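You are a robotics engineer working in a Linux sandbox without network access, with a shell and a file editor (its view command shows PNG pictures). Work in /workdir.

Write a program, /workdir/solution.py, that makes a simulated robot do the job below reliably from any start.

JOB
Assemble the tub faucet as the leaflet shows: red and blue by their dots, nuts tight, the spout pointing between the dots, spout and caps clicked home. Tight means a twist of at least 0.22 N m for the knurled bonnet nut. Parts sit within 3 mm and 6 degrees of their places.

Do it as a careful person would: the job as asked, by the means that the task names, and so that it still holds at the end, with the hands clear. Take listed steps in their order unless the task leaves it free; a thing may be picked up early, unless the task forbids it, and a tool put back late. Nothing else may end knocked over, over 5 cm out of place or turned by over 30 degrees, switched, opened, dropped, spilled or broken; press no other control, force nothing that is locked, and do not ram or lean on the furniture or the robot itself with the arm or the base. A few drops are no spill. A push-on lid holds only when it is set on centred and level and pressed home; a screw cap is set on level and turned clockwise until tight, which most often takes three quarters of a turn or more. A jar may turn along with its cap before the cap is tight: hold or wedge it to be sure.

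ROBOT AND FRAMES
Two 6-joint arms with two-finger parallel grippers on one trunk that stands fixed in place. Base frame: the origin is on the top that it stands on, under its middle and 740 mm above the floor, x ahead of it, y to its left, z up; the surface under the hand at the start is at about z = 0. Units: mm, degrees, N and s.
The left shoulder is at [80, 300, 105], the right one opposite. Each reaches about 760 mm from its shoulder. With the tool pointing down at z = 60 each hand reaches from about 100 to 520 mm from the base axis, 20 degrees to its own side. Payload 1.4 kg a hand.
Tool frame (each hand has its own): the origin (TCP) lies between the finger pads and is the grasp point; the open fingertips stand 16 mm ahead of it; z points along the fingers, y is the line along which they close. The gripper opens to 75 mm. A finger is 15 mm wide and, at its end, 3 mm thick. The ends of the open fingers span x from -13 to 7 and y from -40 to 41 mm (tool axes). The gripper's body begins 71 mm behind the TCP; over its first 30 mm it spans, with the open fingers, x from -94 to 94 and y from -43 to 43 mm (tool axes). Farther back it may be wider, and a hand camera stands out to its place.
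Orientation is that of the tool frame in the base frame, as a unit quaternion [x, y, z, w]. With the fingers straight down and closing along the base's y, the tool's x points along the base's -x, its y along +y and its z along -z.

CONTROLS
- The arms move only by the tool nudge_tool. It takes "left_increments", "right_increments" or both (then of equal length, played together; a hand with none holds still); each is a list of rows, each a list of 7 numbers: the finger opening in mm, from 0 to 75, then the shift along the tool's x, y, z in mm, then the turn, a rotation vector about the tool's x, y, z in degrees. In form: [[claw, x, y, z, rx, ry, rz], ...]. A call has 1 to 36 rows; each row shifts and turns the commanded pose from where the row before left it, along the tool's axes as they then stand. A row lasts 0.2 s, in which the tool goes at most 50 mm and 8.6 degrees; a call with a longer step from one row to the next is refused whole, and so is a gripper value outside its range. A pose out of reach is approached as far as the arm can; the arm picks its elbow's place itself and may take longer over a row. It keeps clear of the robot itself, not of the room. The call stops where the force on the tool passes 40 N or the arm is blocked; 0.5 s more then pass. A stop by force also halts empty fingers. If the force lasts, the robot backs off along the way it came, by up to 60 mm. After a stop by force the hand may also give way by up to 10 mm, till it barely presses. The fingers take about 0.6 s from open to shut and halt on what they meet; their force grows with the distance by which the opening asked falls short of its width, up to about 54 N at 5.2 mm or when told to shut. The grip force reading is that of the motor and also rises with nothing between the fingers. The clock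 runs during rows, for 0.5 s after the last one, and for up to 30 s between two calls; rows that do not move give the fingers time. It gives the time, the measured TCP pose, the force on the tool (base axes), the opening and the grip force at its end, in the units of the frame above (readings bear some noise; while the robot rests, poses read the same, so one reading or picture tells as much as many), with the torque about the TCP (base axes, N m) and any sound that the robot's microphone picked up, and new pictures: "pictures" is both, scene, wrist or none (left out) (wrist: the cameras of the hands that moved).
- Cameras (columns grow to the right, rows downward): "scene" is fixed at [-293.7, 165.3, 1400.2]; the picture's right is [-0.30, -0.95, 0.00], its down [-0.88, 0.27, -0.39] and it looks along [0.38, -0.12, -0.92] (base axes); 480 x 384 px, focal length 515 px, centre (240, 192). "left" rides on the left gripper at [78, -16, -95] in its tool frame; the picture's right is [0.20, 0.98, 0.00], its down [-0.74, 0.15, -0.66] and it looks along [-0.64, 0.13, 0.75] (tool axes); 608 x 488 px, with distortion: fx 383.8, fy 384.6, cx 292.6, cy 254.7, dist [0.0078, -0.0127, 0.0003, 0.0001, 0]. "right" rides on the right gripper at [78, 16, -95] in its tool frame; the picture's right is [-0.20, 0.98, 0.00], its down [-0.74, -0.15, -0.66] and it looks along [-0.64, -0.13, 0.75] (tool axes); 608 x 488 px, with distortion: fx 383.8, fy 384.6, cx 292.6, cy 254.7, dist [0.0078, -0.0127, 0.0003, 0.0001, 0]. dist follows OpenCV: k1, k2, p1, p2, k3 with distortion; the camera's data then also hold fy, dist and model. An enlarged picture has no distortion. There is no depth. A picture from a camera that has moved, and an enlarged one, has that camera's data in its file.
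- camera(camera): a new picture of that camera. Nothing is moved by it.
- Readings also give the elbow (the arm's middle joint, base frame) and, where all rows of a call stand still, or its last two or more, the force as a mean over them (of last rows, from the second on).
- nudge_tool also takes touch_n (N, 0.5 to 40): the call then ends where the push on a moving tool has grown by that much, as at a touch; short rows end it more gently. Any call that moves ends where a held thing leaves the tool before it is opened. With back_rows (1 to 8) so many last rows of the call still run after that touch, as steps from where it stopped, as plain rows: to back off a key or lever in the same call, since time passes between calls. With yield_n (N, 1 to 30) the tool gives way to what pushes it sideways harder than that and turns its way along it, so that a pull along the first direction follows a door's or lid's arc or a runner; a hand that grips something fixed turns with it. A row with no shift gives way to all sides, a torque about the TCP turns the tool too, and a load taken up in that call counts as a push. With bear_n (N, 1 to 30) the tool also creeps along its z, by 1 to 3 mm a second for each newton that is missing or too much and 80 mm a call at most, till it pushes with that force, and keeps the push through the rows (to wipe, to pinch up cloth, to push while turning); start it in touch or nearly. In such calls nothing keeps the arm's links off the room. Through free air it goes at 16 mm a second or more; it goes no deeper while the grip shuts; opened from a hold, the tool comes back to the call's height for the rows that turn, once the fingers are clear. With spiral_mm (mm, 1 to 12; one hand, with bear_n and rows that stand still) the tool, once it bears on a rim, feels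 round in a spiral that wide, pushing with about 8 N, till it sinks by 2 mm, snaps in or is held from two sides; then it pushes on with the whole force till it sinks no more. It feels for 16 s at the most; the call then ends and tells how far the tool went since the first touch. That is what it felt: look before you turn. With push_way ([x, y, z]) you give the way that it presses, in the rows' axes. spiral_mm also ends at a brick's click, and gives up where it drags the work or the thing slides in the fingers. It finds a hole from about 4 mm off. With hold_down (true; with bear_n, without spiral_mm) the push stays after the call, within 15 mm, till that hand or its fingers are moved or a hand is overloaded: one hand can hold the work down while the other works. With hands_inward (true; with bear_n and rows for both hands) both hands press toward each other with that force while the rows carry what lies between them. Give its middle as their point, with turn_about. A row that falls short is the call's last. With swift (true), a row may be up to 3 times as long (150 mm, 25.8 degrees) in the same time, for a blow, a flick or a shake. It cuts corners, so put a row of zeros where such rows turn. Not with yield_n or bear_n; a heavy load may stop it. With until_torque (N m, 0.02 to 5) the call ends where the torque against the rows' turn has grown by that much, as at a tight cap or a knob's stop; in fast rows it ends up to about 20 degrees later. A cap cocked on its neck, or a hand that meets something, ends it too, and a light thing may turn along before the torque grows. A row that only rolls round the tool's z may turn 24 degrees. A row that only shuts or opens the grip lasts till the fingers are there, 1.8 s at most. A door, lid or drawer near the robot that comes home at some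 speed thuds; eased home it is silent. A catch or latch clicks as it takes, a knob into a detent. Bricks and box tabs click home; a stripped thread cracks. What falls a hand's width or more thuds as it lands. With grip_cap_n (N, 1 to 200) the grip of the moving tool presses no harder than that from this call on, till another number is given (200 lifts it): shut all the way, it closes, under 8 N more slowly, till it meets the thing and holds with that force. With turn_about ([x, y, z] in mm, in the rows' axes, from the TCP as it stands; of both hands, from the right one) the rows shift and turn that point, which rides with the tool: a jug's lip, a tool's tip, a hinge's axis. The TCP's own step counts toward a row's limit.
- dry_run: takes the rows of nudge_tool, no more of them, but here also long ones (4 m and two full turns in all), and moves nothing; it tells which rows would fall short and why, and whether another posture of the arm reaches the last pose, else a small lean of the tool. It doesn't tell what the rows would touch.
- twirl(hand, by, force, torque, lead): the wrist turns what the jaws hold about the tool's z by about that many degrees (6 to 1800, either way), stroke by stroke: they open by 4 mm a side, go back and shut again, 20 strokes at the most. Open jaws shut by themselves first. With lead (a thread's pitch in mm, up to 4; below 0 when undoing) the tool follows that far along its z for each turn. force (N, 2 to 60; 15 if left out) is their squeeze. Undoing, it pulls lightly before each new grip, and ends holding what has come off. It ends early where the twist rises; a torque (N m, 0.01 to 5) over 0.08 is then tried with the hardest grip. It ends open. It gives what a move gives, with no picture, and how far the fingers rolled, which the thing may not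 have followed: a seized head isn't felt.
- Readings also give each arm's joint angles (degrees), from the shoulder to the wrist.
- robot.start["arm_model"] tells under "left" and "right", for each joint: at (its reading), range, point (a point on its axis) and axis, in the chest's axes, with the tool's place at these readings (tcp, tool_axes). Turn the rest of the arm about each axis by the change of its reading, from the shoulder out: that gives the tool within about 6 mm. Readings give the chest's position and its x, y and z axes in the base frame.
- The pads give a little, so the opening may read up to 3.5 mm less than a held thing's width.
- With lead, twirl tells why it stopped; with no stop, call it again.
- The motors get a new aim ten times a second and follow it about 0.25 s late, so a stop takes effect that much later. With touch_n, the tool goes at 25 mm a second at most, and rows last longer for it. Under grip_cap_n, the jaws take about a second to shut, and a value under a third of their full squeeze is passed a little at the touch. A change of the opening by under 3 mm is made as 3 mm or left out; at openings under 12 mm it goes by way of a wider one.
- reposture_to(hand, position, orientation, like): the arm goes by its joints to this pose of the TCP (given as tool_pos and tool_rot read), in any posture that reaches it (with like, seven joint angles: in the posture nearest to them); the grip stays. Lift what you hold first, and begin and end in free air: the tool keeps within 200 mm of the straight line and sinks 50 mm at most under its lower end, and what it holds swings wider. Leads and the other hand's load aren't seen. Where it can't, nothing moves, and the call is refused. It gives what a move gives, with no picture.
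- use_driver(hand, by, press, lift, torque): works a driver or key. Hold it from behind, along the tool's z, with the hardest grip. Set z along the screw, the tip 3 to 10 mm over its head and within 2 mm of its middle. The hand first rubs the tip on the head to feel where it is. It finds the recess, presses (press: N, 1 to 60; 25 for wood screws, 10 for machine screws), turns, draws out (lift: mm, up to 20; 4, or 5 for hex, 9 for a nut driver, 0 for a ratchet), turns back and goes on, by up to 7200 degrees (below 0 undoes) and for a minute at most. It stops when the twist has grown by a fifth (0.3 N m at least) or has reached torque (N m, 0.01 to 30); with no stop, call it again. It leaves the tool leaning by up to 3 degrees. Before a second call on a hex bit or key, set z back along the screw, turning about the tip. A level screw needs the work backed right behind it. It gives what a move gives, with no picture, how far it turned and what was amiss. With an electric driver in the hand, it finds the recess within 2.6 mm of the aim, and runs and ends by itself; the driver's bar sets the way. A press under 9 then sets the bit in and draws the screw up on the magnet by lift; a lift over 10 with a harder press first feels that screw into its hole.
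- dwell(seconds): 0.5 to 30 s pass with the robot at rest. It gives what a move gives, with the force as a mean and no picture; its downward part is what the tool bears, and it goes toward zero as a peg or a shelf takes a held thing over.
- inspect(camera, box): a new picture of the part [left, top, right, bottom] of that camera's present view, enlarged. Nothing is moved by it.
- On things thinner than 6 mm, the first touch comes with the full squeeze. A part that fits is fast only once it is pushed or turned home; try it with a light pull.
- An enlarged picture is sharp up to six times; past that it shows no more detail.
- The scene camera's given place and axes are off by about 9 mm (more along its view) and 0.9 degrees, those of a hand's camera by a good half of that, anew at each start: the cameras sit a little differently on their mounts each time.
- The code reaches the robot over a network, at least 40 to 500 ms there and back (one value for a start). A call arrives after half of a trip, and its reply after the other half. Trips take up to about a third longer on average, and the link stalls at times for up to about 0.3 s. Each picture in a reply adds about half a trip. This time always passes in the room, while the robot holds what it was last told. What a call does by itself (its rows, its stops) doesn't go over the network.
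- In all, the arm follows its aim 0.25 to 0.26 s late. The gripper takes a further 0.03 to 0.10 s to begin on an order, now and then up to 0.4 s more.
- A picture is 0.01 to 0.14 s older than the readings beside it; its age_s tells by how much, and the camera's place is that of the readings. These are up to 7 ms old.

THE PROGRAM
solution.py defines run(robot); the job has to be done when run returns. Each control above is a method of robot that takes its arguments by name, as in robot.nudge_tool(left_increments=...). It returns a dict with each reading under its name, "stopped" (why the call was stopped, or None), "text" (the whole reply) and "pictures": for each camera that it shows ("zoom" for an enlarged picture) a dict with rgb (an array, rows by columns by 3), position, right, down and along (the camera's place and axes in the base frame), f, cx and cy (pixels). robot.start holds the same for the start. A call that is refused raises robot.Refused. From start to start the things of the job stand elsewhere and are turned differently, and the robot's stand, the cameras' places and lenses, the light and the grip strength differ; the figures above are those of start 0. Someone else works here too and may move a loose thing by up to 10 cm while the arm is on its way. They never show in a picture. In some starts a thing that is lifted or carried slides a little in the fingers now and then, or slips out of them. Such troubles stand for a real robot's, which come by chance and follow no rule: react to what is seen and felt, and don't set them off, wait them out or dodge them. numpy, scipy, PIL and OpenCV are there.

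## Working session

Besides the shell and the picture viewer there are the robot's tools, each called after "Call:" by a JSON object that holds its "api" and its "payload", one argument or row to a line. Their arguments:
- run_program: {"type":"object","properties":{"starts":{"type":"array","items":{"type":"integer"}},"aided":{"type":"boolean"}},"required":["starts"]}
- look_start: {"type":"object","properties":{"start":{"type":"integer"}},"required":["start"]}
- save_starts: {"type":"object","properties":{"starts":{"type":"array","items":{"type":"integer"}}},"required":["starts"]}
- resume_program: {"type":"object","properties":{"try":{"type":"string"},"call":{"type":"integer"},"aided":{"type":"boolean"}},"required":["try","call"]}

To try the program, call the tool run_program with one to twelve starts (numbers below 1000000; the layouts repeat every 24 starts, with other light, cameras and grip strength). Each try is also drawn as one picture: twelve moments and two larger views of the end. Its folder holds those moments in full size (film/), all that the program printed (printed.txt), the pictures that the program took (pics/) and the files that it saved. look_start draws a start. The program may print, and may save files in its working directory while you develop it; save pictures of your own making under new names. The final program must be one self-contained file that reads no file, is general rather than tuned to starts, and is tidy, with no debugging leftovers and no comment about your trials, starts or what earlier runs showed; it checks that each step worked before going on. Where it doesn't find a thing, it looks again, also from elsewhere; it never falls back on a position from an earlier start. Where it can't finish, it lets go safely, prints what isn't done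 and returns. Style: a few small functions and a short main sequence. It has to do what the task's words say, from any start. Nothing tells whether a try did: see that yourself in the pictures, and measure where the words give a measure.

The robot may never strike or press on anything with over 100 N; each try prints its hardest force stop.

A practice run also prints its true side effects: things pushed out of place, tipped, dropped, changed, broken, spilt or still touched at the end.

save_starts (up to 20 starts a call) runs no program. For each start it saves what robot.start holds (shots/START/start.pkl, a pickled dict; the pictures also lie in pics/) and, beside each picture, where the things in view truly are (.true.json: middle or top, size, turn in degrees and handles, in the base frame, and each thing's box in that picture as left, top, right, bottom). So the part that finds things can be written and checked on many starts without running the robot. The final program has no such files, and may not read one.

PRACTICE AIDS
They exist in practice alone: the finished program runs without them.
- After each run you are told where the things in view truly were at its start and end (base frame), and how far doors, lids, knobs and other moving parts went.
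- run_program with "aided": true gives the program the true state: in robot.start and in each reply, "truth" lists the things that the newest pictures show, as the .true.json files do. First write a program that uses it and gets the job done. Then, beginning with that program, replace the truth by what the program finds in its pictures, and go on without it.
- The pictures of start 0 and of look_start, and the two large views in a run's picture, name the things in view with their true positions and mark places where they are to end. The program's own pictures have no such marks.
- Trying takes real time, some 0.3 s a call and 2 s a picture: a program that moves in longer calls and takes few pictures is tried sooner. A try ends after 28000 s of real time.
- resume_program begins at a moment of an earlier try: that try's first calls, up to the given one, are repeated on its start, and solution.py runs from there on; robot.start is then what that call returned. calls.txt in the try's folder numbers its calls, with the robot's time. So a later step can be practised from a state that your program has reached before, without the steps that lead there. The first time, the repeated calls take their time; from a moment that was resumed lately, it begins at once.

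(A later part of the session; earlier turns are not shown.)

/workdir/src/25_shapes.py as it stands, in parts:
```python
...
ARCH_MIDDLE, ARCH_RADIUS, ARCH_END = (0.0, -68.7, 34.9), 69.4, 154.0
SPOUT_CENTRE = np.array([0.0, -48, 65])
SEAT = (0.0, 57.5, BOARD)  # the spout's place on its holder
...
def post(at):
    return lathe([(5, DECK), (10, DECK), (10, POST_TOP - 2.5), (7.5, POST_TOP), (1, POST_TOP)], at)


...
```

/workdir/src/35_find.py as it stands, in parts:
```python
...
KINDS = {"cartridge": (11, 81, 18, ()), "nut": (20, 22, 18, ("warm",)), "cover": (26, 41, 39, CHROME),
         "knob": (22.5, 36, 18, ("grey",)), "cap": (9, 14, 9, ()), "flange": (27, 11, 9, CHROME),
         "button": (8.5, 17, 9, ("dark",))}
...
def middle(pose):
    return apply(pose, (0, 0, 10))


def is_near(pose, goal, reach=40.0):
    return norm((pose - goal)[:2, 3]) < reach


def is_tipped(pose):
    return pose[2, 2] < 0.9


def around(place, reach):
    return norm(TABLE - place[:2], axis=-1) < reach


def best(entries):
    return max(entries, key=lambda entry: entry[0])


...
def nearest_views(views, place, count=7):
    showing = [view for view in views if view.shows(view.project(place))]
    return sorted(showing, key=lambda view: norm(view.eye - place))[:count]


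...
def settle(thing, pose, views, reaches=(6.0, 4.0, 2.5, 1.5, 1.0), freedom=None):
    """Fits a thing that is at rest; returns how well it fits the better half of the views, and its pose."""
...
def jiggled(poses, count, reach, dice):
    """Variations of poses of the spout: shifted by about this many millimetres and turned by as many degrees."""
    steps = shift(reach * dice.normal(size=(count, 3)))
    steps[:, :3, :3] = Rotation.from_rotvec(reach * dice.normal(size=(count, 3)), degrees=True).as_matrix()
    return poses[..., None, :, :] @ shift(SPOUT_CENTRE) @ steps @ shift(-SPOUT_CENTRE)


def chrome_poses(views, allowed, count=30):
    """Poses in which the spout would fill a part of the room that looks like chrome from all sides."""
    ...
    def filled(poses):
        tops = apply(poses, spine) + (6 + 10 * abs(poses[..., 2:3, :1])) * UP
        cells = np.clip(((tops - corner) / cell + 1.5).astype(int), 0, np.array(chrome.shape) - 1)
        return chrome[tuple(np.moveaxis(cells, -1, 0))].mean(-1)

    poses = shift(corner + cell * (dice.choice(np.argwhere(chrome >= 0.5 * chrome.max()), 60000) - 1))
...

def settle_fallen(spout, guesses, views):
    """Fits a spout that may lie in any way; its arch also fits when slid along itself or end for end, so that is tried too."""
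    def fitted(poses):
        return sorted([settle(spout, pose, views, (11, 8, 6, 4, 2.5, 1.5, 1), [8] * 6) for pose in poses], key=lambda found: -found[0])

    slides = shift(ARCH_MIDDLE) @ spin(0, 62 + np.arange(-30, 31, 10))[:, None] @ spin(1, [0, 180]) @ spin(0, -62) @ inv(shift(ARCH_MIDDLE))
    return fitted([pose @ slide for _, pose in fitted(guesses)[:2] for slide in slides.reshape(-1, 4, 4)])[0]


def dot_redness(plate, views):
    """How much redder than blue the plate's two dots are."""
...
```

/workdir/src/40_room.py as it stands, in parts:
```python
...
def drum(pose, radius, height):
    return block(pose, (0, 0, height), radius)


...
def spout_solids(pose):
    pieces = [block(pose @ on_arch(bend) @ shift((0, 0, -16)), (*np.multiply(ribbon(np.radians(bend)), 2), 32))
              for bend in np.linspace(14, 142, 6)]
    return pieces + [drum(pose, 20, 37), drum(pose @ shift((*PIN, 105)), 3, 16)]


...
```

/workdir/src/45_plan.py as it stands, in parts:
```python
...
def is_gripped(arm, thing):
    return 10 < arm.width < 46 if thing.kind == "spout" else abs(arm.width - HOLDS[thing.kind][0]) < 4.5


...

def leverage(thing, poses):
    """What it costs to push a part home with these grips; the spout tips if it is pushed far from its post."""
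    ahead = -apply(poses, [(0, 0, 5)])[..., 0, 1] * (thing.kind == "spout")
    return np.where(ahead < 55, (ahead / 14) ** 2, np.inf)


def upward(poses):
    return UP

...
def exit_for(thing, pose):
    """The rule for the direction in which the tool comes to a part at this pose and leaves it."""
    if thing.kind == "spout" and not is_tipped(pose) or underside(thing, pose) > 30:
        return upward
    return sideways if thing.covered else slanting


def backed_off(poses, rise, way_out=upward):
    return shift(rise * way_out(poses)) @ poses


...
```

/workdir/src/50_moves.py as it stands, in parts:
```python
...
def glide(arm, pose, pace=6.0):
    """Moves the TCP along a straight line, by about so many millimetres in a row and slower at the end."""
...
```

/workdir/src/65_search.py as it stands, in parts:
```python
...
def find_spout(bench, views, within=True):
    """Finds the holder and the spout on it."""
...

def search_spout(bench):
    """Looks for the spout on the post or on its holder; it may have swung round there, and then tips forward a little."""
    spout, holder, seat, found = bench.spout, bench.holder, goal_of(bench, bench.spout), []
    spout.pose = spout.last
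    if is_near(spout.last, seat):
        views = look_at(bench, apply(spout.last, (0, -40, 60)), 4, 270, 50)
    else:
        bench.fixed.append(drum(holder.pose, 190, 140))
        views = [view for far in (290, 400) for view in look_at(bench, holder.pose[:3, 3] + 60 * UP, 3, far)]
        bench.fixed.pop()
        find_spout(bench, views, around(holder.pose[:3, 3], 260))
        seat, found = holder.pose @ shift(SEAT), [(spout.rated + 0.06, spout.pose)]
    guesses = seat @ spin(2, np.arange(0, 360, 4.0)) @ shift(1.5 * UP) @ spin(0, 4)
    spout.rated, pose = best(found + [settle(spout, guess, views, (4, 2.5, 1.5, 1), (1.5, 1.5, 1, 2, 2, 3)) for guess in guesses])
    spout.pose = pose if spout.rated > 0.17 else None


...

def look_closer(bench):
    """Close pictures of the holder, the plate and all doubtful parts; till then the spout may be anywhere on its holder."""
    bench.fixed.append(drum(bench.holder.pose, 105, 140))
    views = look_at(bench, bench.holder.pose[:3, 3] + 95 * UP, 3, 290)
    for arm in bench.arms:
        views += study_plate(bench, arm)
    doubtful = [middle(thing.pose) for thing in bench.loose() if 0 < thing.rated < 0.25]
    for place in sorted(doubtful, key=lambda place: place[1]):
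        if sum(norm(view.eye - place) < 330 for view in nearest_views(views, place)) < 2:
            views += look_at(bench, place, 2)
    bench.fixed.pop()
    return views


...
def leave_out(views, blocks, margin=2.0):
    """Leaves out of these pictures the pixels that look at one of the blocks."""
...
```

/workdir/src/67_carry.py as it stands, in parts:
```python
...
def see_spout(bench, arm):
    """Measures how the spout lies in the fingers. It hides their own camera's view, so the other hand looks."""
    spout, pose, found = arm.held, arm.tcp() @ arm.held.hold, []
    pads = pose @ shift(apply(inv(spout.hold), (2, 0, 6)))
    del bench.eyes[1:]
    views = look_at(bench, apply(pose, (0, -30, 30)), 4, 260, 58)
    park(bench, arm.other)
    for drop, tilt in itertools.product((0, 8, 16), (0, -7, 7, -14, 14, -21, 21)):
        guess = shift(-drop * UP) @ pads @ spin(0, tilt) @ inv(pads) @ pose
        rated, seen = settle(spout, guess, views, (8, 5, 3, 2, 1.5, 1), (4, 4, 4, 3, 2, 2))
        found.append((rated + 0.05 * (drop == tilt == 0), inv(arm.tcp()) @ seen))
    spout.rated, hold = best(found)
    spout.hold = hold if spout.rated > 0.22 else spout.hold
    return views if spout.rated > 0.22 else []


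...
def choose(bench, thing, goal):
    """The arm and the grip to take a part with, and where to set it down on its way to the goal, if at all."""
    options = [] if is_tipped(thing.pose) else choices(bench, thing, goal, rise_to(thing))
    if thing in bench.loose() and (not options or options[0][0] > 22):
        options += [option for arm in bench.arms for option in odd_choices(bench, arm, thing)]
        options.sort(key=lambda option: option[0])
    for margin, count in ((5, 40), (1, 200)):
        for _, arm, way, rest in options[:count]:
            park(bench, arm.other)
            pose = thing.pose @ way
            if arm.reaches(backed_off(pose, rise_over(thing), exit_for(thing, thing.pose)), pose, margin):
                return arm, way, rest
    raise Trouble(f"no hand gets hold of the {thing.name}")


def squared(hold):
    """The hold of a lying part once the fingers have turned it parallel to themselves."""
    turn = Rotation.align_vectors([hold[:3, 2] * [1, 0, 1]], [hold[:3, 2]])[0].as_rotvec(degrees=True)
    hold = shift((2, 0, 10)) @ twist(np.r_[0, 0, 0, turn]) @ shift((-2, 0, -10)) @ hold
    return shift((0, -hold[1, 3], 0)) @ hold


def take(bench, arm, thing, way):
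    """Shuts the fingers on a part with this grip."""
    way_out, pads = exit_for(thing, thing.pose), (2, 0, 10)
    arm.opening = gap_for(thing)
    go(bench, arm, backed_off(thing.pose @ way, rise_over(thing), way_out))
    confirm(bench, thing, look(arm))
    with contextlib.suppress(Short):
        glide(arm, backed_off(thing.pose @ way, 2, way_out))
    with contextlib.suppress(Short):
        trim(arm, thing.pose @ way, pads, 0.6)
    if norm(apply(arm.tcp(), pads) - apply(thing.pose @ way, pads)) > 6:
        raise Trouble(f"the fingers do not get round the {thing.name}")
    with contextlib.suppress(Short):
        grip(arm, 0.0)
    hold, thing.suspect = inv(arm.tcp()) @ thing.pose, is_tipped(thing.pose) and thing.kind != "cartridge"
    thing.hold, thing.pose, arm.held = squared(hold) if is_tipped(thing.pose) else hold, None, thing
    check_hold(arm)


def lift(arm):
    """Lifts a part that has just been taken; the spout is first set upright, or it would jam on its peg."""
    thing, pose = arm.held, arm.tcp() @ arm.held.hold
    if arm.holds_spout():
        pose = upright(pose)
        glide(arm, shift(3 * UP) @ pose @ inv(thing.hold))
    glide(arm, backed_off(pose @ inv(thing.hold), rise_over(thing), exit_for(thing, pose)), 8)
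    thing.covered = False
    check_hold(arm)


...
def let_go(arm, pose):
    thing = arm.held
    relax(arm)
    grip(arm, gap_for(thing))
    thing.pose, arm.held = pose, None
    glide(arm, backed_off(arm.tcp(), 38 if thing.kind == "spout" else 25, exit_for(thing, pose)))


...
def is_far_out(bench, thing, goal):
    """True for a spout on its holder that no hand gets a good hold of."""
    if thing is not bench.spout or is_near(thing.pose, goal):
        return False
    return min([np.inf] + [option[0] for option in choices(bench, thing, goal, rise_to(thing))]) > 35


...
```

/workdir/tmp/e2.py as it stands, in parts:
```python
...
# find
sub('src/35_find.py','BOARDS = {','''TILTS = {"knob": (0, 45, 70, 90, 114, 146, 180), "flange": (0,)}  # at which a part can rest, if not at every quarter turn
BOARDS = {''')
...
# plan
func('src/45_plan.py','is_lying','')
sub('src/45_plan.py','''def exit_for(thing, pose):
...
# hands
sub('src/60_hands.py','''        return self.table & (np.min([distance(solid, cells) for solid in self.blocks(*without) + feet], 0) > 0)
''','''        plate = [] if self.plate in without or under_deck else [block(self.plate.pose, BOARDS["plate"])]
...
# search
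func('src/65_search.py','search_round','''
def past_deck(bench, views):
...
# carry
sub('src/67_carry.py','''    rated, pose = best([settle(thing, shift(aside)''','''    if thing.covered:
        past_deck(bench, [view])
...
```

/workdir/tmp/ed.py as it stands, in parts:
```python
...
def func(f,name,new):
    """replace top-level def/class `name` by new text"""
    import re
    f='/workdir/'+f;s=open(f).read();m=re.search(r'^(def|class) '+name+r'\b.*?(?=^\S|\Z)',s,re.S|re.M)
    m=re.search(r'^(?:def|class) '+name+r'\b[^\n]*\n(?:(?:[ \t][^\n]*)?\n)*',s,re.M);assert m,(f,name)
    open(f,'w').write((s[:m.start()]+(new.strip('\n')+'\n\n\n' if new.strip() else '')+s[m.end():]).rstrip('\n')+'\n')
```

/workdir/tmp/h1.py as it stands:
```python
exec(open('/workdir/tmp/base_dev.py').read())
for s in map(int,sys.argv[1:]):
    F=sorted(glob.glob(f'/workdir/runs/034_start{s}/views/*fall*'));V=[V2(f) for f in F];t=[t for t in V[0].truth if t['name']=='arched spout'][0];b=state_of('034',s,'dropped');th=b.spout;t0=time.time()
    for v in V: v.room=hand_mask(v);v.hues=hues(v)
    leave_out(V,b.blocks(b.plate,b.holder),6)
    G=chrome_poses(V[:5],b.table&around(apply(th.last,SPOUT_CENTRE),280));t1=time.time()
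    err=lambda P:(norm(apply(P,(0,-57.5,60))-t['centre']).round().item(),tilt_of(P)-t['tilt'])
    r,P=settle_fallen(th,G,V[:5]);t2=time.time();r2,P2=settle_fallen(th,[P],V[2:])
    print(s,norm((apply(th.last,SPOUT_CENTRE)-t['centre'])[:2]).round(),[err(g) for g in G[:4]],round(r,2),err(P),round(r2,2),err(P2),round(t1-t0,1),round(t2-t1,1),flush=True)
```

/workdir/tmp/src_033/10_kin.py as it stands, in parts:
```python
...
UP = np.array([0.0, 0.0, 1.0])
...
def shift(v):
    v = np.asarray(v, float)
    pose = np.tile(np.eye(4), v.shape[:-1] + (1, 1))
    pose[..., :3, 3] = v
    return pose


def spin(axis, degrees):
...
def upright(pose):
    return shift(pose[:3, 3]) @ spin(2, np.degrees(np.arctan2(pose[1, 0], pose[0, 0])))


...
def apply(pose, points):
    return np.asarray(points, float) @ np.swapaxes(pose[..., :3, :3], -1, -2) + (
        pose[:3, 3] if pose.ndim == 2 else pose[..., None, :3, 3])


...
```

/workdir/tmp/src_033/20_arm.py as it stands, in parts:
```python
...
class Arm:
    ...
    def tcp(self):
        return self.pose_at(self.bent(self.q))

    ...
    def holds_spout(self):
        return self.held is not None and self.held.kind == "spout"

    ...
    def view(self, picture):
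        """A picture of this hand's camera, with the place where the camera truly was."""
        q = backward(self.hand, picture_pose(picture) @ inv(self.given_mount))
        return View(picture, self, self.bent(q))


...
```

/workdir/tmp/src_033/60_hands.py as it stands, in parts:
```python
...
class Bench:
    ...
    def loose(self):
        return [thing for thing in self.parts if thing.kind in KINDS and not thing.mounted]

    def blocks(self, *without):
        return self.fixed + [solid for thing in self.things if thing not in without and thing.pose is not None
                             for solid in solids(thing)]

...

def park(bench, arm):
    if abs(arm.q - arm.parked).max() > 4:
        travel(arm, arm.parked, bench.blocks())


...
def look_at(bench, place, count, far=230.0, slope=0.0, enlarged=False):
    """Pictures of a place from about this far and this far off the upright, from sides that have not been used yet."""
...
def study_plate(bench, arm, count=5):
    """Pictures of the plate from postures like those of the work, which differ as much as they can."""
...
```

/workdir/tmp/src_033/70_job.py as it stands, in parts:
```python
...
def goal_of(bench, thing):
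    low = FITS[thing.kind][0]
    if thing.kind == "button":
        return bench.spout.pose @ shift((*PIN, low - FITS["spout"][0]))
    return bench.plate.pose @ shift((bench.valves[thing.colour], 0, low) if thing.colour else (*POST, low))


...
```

View /workdir/tmp/a.png

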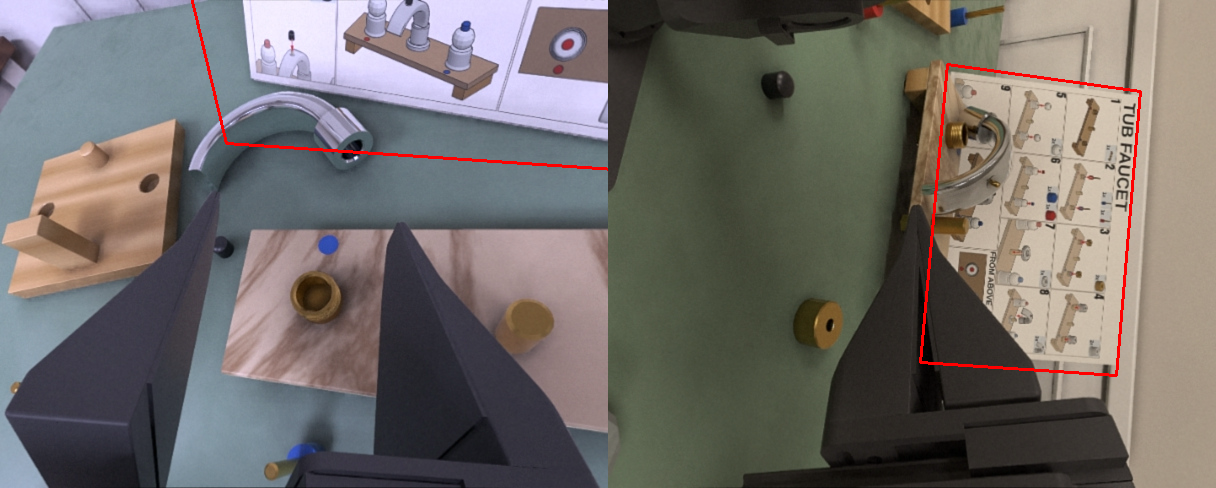

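```bash
cd /workdir && cat > tmp/e.py <<'E'
import sys;sys.path.insert(0,'/workdir/tmp');from ed import *
sub('src/35_find.py','''        return chrome[tuple(np.moveaxis(cells, -1, 0))].mean(-1)
''','''        return chrome[tuple(np.moveaxis(cells, -1, 0))].mean(-1) - (tops[..., 2].min(-1) > 105)
''')
func('src/35_find.py','settle_fallen','''
def settle_fallen(spout, guesses, views):
    """Fits a spout that may lie in any way; its arch also fits when slid along itself or end for end, so that is tried too."""
    def fitted(poses, reaches=(11, 8, 6, 4, 2.5, 1.5, 1)):
        return sorted([settle(spout, pose, views, reaches, [8] * 6) for pose in poses], key=lambda found: -found[0])

    slides = (spin(0, 62 + np.arange(-30, 31, 10))[:, None] @ spin(1, [0, 180]) @ spin(0, -62)).reshape(-1, 4, 4)
    first = fitted(np.vstack([pose @ shift(ARCH_MIDDLE) @ slides @ inv(shift(ARCH_MIDDLE)) for _, pose in fitted(guesses)[:2]]))[0]
    return best([first] + fitted(jiggled(first[1], 24, 4, np.random.default_rng(0)), (5, 3.5, 2.5, 1.5, 1)))
''')
func('src/65_search.py','search_spout','''
def spout_pegs(bench):
    return goal_of(bench, bench.spout), bench.holder.pose @ shift(SEAT)


def search_pegs(bench):
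    """Looks for the spout on the post or on its holder; it may have swung round there, and then tips forward a little."""
    spout, holder, seat, found = bench.spout, bench.holder, goal_of(bench, bench.spout), []
    if is_near(spout.last, seat):
        with keeping_off(bench, *spout_solids(spout.last)):
            views = look_at(bench, apply(spout.last, (0, -40, 60)), 4, 270, 50)
    else:
        with keeping_off(bench, drum(holder.pose, 190, 140)):
            views = [view for far in (290, 400) for view in look_at(bench, holder.pose[:3, 3] + 60 * UP, 3, far)]
        find_spout(bench, views, around(holder.pose[:3, 3], 260))
        seat, found = holder.pose @ shift(SEAT), [(spout.rated + 0.06, spout.pose)]
    guesses = seat @ spin(2, np.arange(0, 360, 4.0)) @ shift(1.5 * UP) @ spin(0, 4)
    return best(found + [settle(spout, guess, views, (4, 2.5, 1.5, 1), (1.5, 1.5, 1, 2, 2, 3)) for guess in guesses])


def search_fallen(bench):
    """Looks for the spout on all that lies round the place where it was."""
    spout, place = bench.spout, apply(bench.spout.last, SPOUT_CENTRE) * [1, 1, 0]
    known = bench.blocks(spout, bench.plate, bench.holder)
    with keeping_off(bench, drum(shift(place), 200, 140)):
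        views = leave_out(look_at(bench, place, 3, 370) + look_at(bench, place, 3, 370, 35), known, 6)
        _, pose = settle_fallen(spout, chrome_poses(views, bench.table & around(place, 280)), views)
        views = views[::2] + leave_out(look_at(bench, apply(pose, SPOUT_CENTRE), 4, 290, 35), known, 6)
    rated, pose = settle_fallen(spout, [pose], views)
    return rated - 0.03, pose


def search_spout(bench):
    spout = bench.spout
    found = search_pegs(bench) if any(is_near(spout.last, peg) for peg in spout_pegs(bench)) else (-1.0, None)
    spout.rated, pose = found if found[0] > 0.25 else best([found, search_fallen(bench)])
    spout.fallen = all(norm((pose - peg)[:3, 3]) > 15 for peg in spout_pegs(bench))
    spout.pose = pose if spout.rated > 0.17 else None
''')
func('src/65_search.py','look_closer','''
def look_closer(bench):
    """Close pictures of the holder, the plate and all doubtful parts; till then the spout may be anywhere on its holder."""
    with keeping_off(bench, drum(bench.holder.pose, 105, 140)):
        views = look_at(bench, bench.holder.pose[:3, 3] + 95 * UP, 3, 290)
        for arm in bench.arms:
            views += study_plate(bench, arm)
        doubtful = [middle(thing.pose) for thing in bench.loose() if 0 < thing.rated < 0.25]
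        for place in sorted(doubtful, key=lambda place: place[1]):
            if sum(norm(view.eye - place) < 330 for view in nearest_views(views, place)) < 2:
                views += look_at(bench, place, 2)
    return views
''')
sub('src/60_hands.py','''def park(bench''','''@contextlib.contextmanager
def keeping_off(bench, *blocks):
    """Keeps the arms out of these blocks for the time being."""
    fixed, bench.fixed = bench.fixed, bench.fixed + list(blocks)
    try:
        yield
    finally:
        bench.fixed = fixed


def park(bench''')
sub('src/45_plan.py','return 10 < arm.width < 46','return 7 < arm.width < 46')
func('src/45_plan.py','leverage','''
def leverage(thing, poses):
    """What it costs to push a part home with these grips; the spout tips unless it is held by its sides and near its post."""
    if thing.kind != "spout":
        return 0.0
    ahead = -apply(poses, [(0, 0, 5)])[..., 0, 1]
    return np.where((ahead < 55) & (abs(poses[..., 0, 1]) > 0.7), (ahead / 14) ** 2, np.inf)
''')
sub('src/67_carry.py','''    pads = pose @ shift(apply(inv(spout.hold), (2, 0, 6)))
''','''    pads = arm.tcp() @ shift((2, 0, 6))
''')
sub('src/67_carry.py','pads @ spin(0, tilt) @ inv(pads) @ pose','pads @ spin(1, tilt) @ inv(pads) @ pose')
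sub('src/67_carry.py','(8, 5, 3, 2, 1.5, 1), (4, 4, 4, 3, 2, 2))','(8, 5, 3, 2, 1.5, 1), [5] * 6 if spout.fallen else (4, 4, 4, 3, 2, 2))')
sub('src/67_carry.py','options = [] if is_tipped(thing.pose) else','options = [] if is_tipped(thing.pose) and thing.kind in KINDS else')
sub('src/67_carry.py','''    hold, thing.suspect = inv(arm.tcp()) @ thing.pose, is_tipped(thing.pose) and thing.kind != "cartridge"
    thing.hold, thing.pose, arm.held = squared(hold) if is_tipped(thing.pose) else hold, None, thing
''','''    hold, tipped = inv(arm.tcp()) @ thing.pose, is_tipped(thing.pose) and thing.kind in KINDS
    thing.suspect = tipped and thing.kind != "cartridge" or np.isinf(leverage(thing, way))
    thing.hold, thing.pose, arm.held = squared(hold) if tipped else hold, None, thing
''')
sub('src/67_carry.py','''    if arm.holds_spout():
        pose = upright(pose)''','''    if arm.holds_spout() and not thing.fallen:
        pose = upright(pose)''')
sub('src/67_carry.py','''    glide(arm, backed_off(arm.tcp(), 38 if thing.kind == "spout" else 25, exit_for(thing, pose)))
''','''    hooked = thing.kind == "spout" and abs(thing.hold[1, 0]) < 0.7
    glide(arm, backed_off(arm.tcp(), 38 if thing.kind == "spout" else 25, sideways if hooked else exit_for(thing, pose)))
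''')
sub('src/67_carry.py','if thing is not bench.spout or is_near(thing.pose, goal):','if thing is not bench.spout or thing.fallen or is_near(thing.pose, goal):')
E
python3 tmp/e.py; grep -n "bench.fixed" src/*.py; (python3 tmp/h1.py 0 2 3 6 > tmp/o0.txt 2>&1 & python3 tmp/h1.py 9 10 14 17 20 > tmp/o1.txt 2>&1; wait); cat tmp/o0.txt tmp/o1.txt | sed 's/\[.*\]//'
```

```text
src/60_hands.py:37:    fixed, bench.fixed = bench.fixed, bench.fixed + list(blocks)
src/60_hands.py:41:        bench.fixed = fixed
src/60_hands.py:85:    costs[np.min([distance(solid, lines) for solid in bench.fixed], (0, 1)) < 10] = np.inf
src/65_search.py:88:        bench.fixed.append(block(foot @ shift((0, LEAFLET[1] / 2, 0)), (width,) + LEAFLET[1:]))
0 34.0  0.31 (1.0, -6) 0.31 (2.0, 0) 1.4 9.3
2 154.0  0.31 (12.0, -10) 0.24 (7.0, -5) 1.4 10.2
3 13.0  0.39 (2.0, -1) 0.39 (1.0, 0) 1.4 10.4
6 30.0  0.36 (167.0, 34) 0.26 (164.0, 48) 1.8 9.4
9 52.0  0.36 (14.0, 7) 0.33 (3.0, 2) 1.4 9.1
10 86.0  0.36 (2.0, -1) 0.35 (2.0, -1) 1.4 9.5
14 44.0  0.32 (3.0, 7) 0.33 (2.0, 2) 1.4 9.9
17 41.0  0.3 (5.0, -1) 0.33 (2.0, -1) 1.4 10.3
20 48.0  0.31 (2.0, 4) 0.32 (1.0, -1) 1.5 13.1
```

```bash
cd /workdir && wc -l src/*.py && cat build.py
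```

```text
    13 src/00_head.py
   100 src/10_kin.py
   205 src/20_arm.py
   160 src/25_shapes.py
   105 src/30_survey.py
   252 src/35_find.py
   174 src/40_room.py
   178 src/45_plan.py
    97 src/50_moves.py
   111 src/60_hands.py
   219 src/65_search.py
   220 src/67_carry.py
   252 src/70_job.py
    58 src/80_main.py
  2144 total
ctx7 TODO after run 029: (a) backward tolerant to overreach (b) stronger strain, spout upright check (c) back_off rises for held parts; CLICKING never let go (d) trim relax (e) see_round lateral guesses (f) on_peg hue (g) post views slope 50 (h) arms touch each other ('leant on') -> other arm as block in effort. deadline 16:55
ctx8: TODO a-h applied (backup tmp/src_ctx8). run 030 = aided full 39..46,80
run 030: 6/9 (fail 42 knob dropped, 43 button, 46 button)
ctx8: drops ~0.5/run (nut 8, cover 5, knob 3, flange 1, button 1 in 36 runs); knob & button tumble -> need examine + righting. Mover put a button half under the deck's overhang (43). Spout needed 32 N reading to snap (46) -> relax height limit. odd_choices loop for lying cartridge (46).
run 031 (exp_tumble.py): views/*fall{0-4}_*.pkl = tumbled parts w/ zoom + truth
import sys,glob
# usage: build.py [extra files appended] ; dev header unless --final
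final='--final' in sys.argv
files=sorted(glob.glob('/workdir/src/*.py'))+[a for a in sys.argv[1:] if not a.startswith('--')]
txt='\n\n'.join(open(f).read().rstrip('\n')+'\n' for f in files)
open('/workdir/solution.py','w').write(txt)
compile(txt,'solution.py','exec');print(len(txt.splitlines()),'lines')
```

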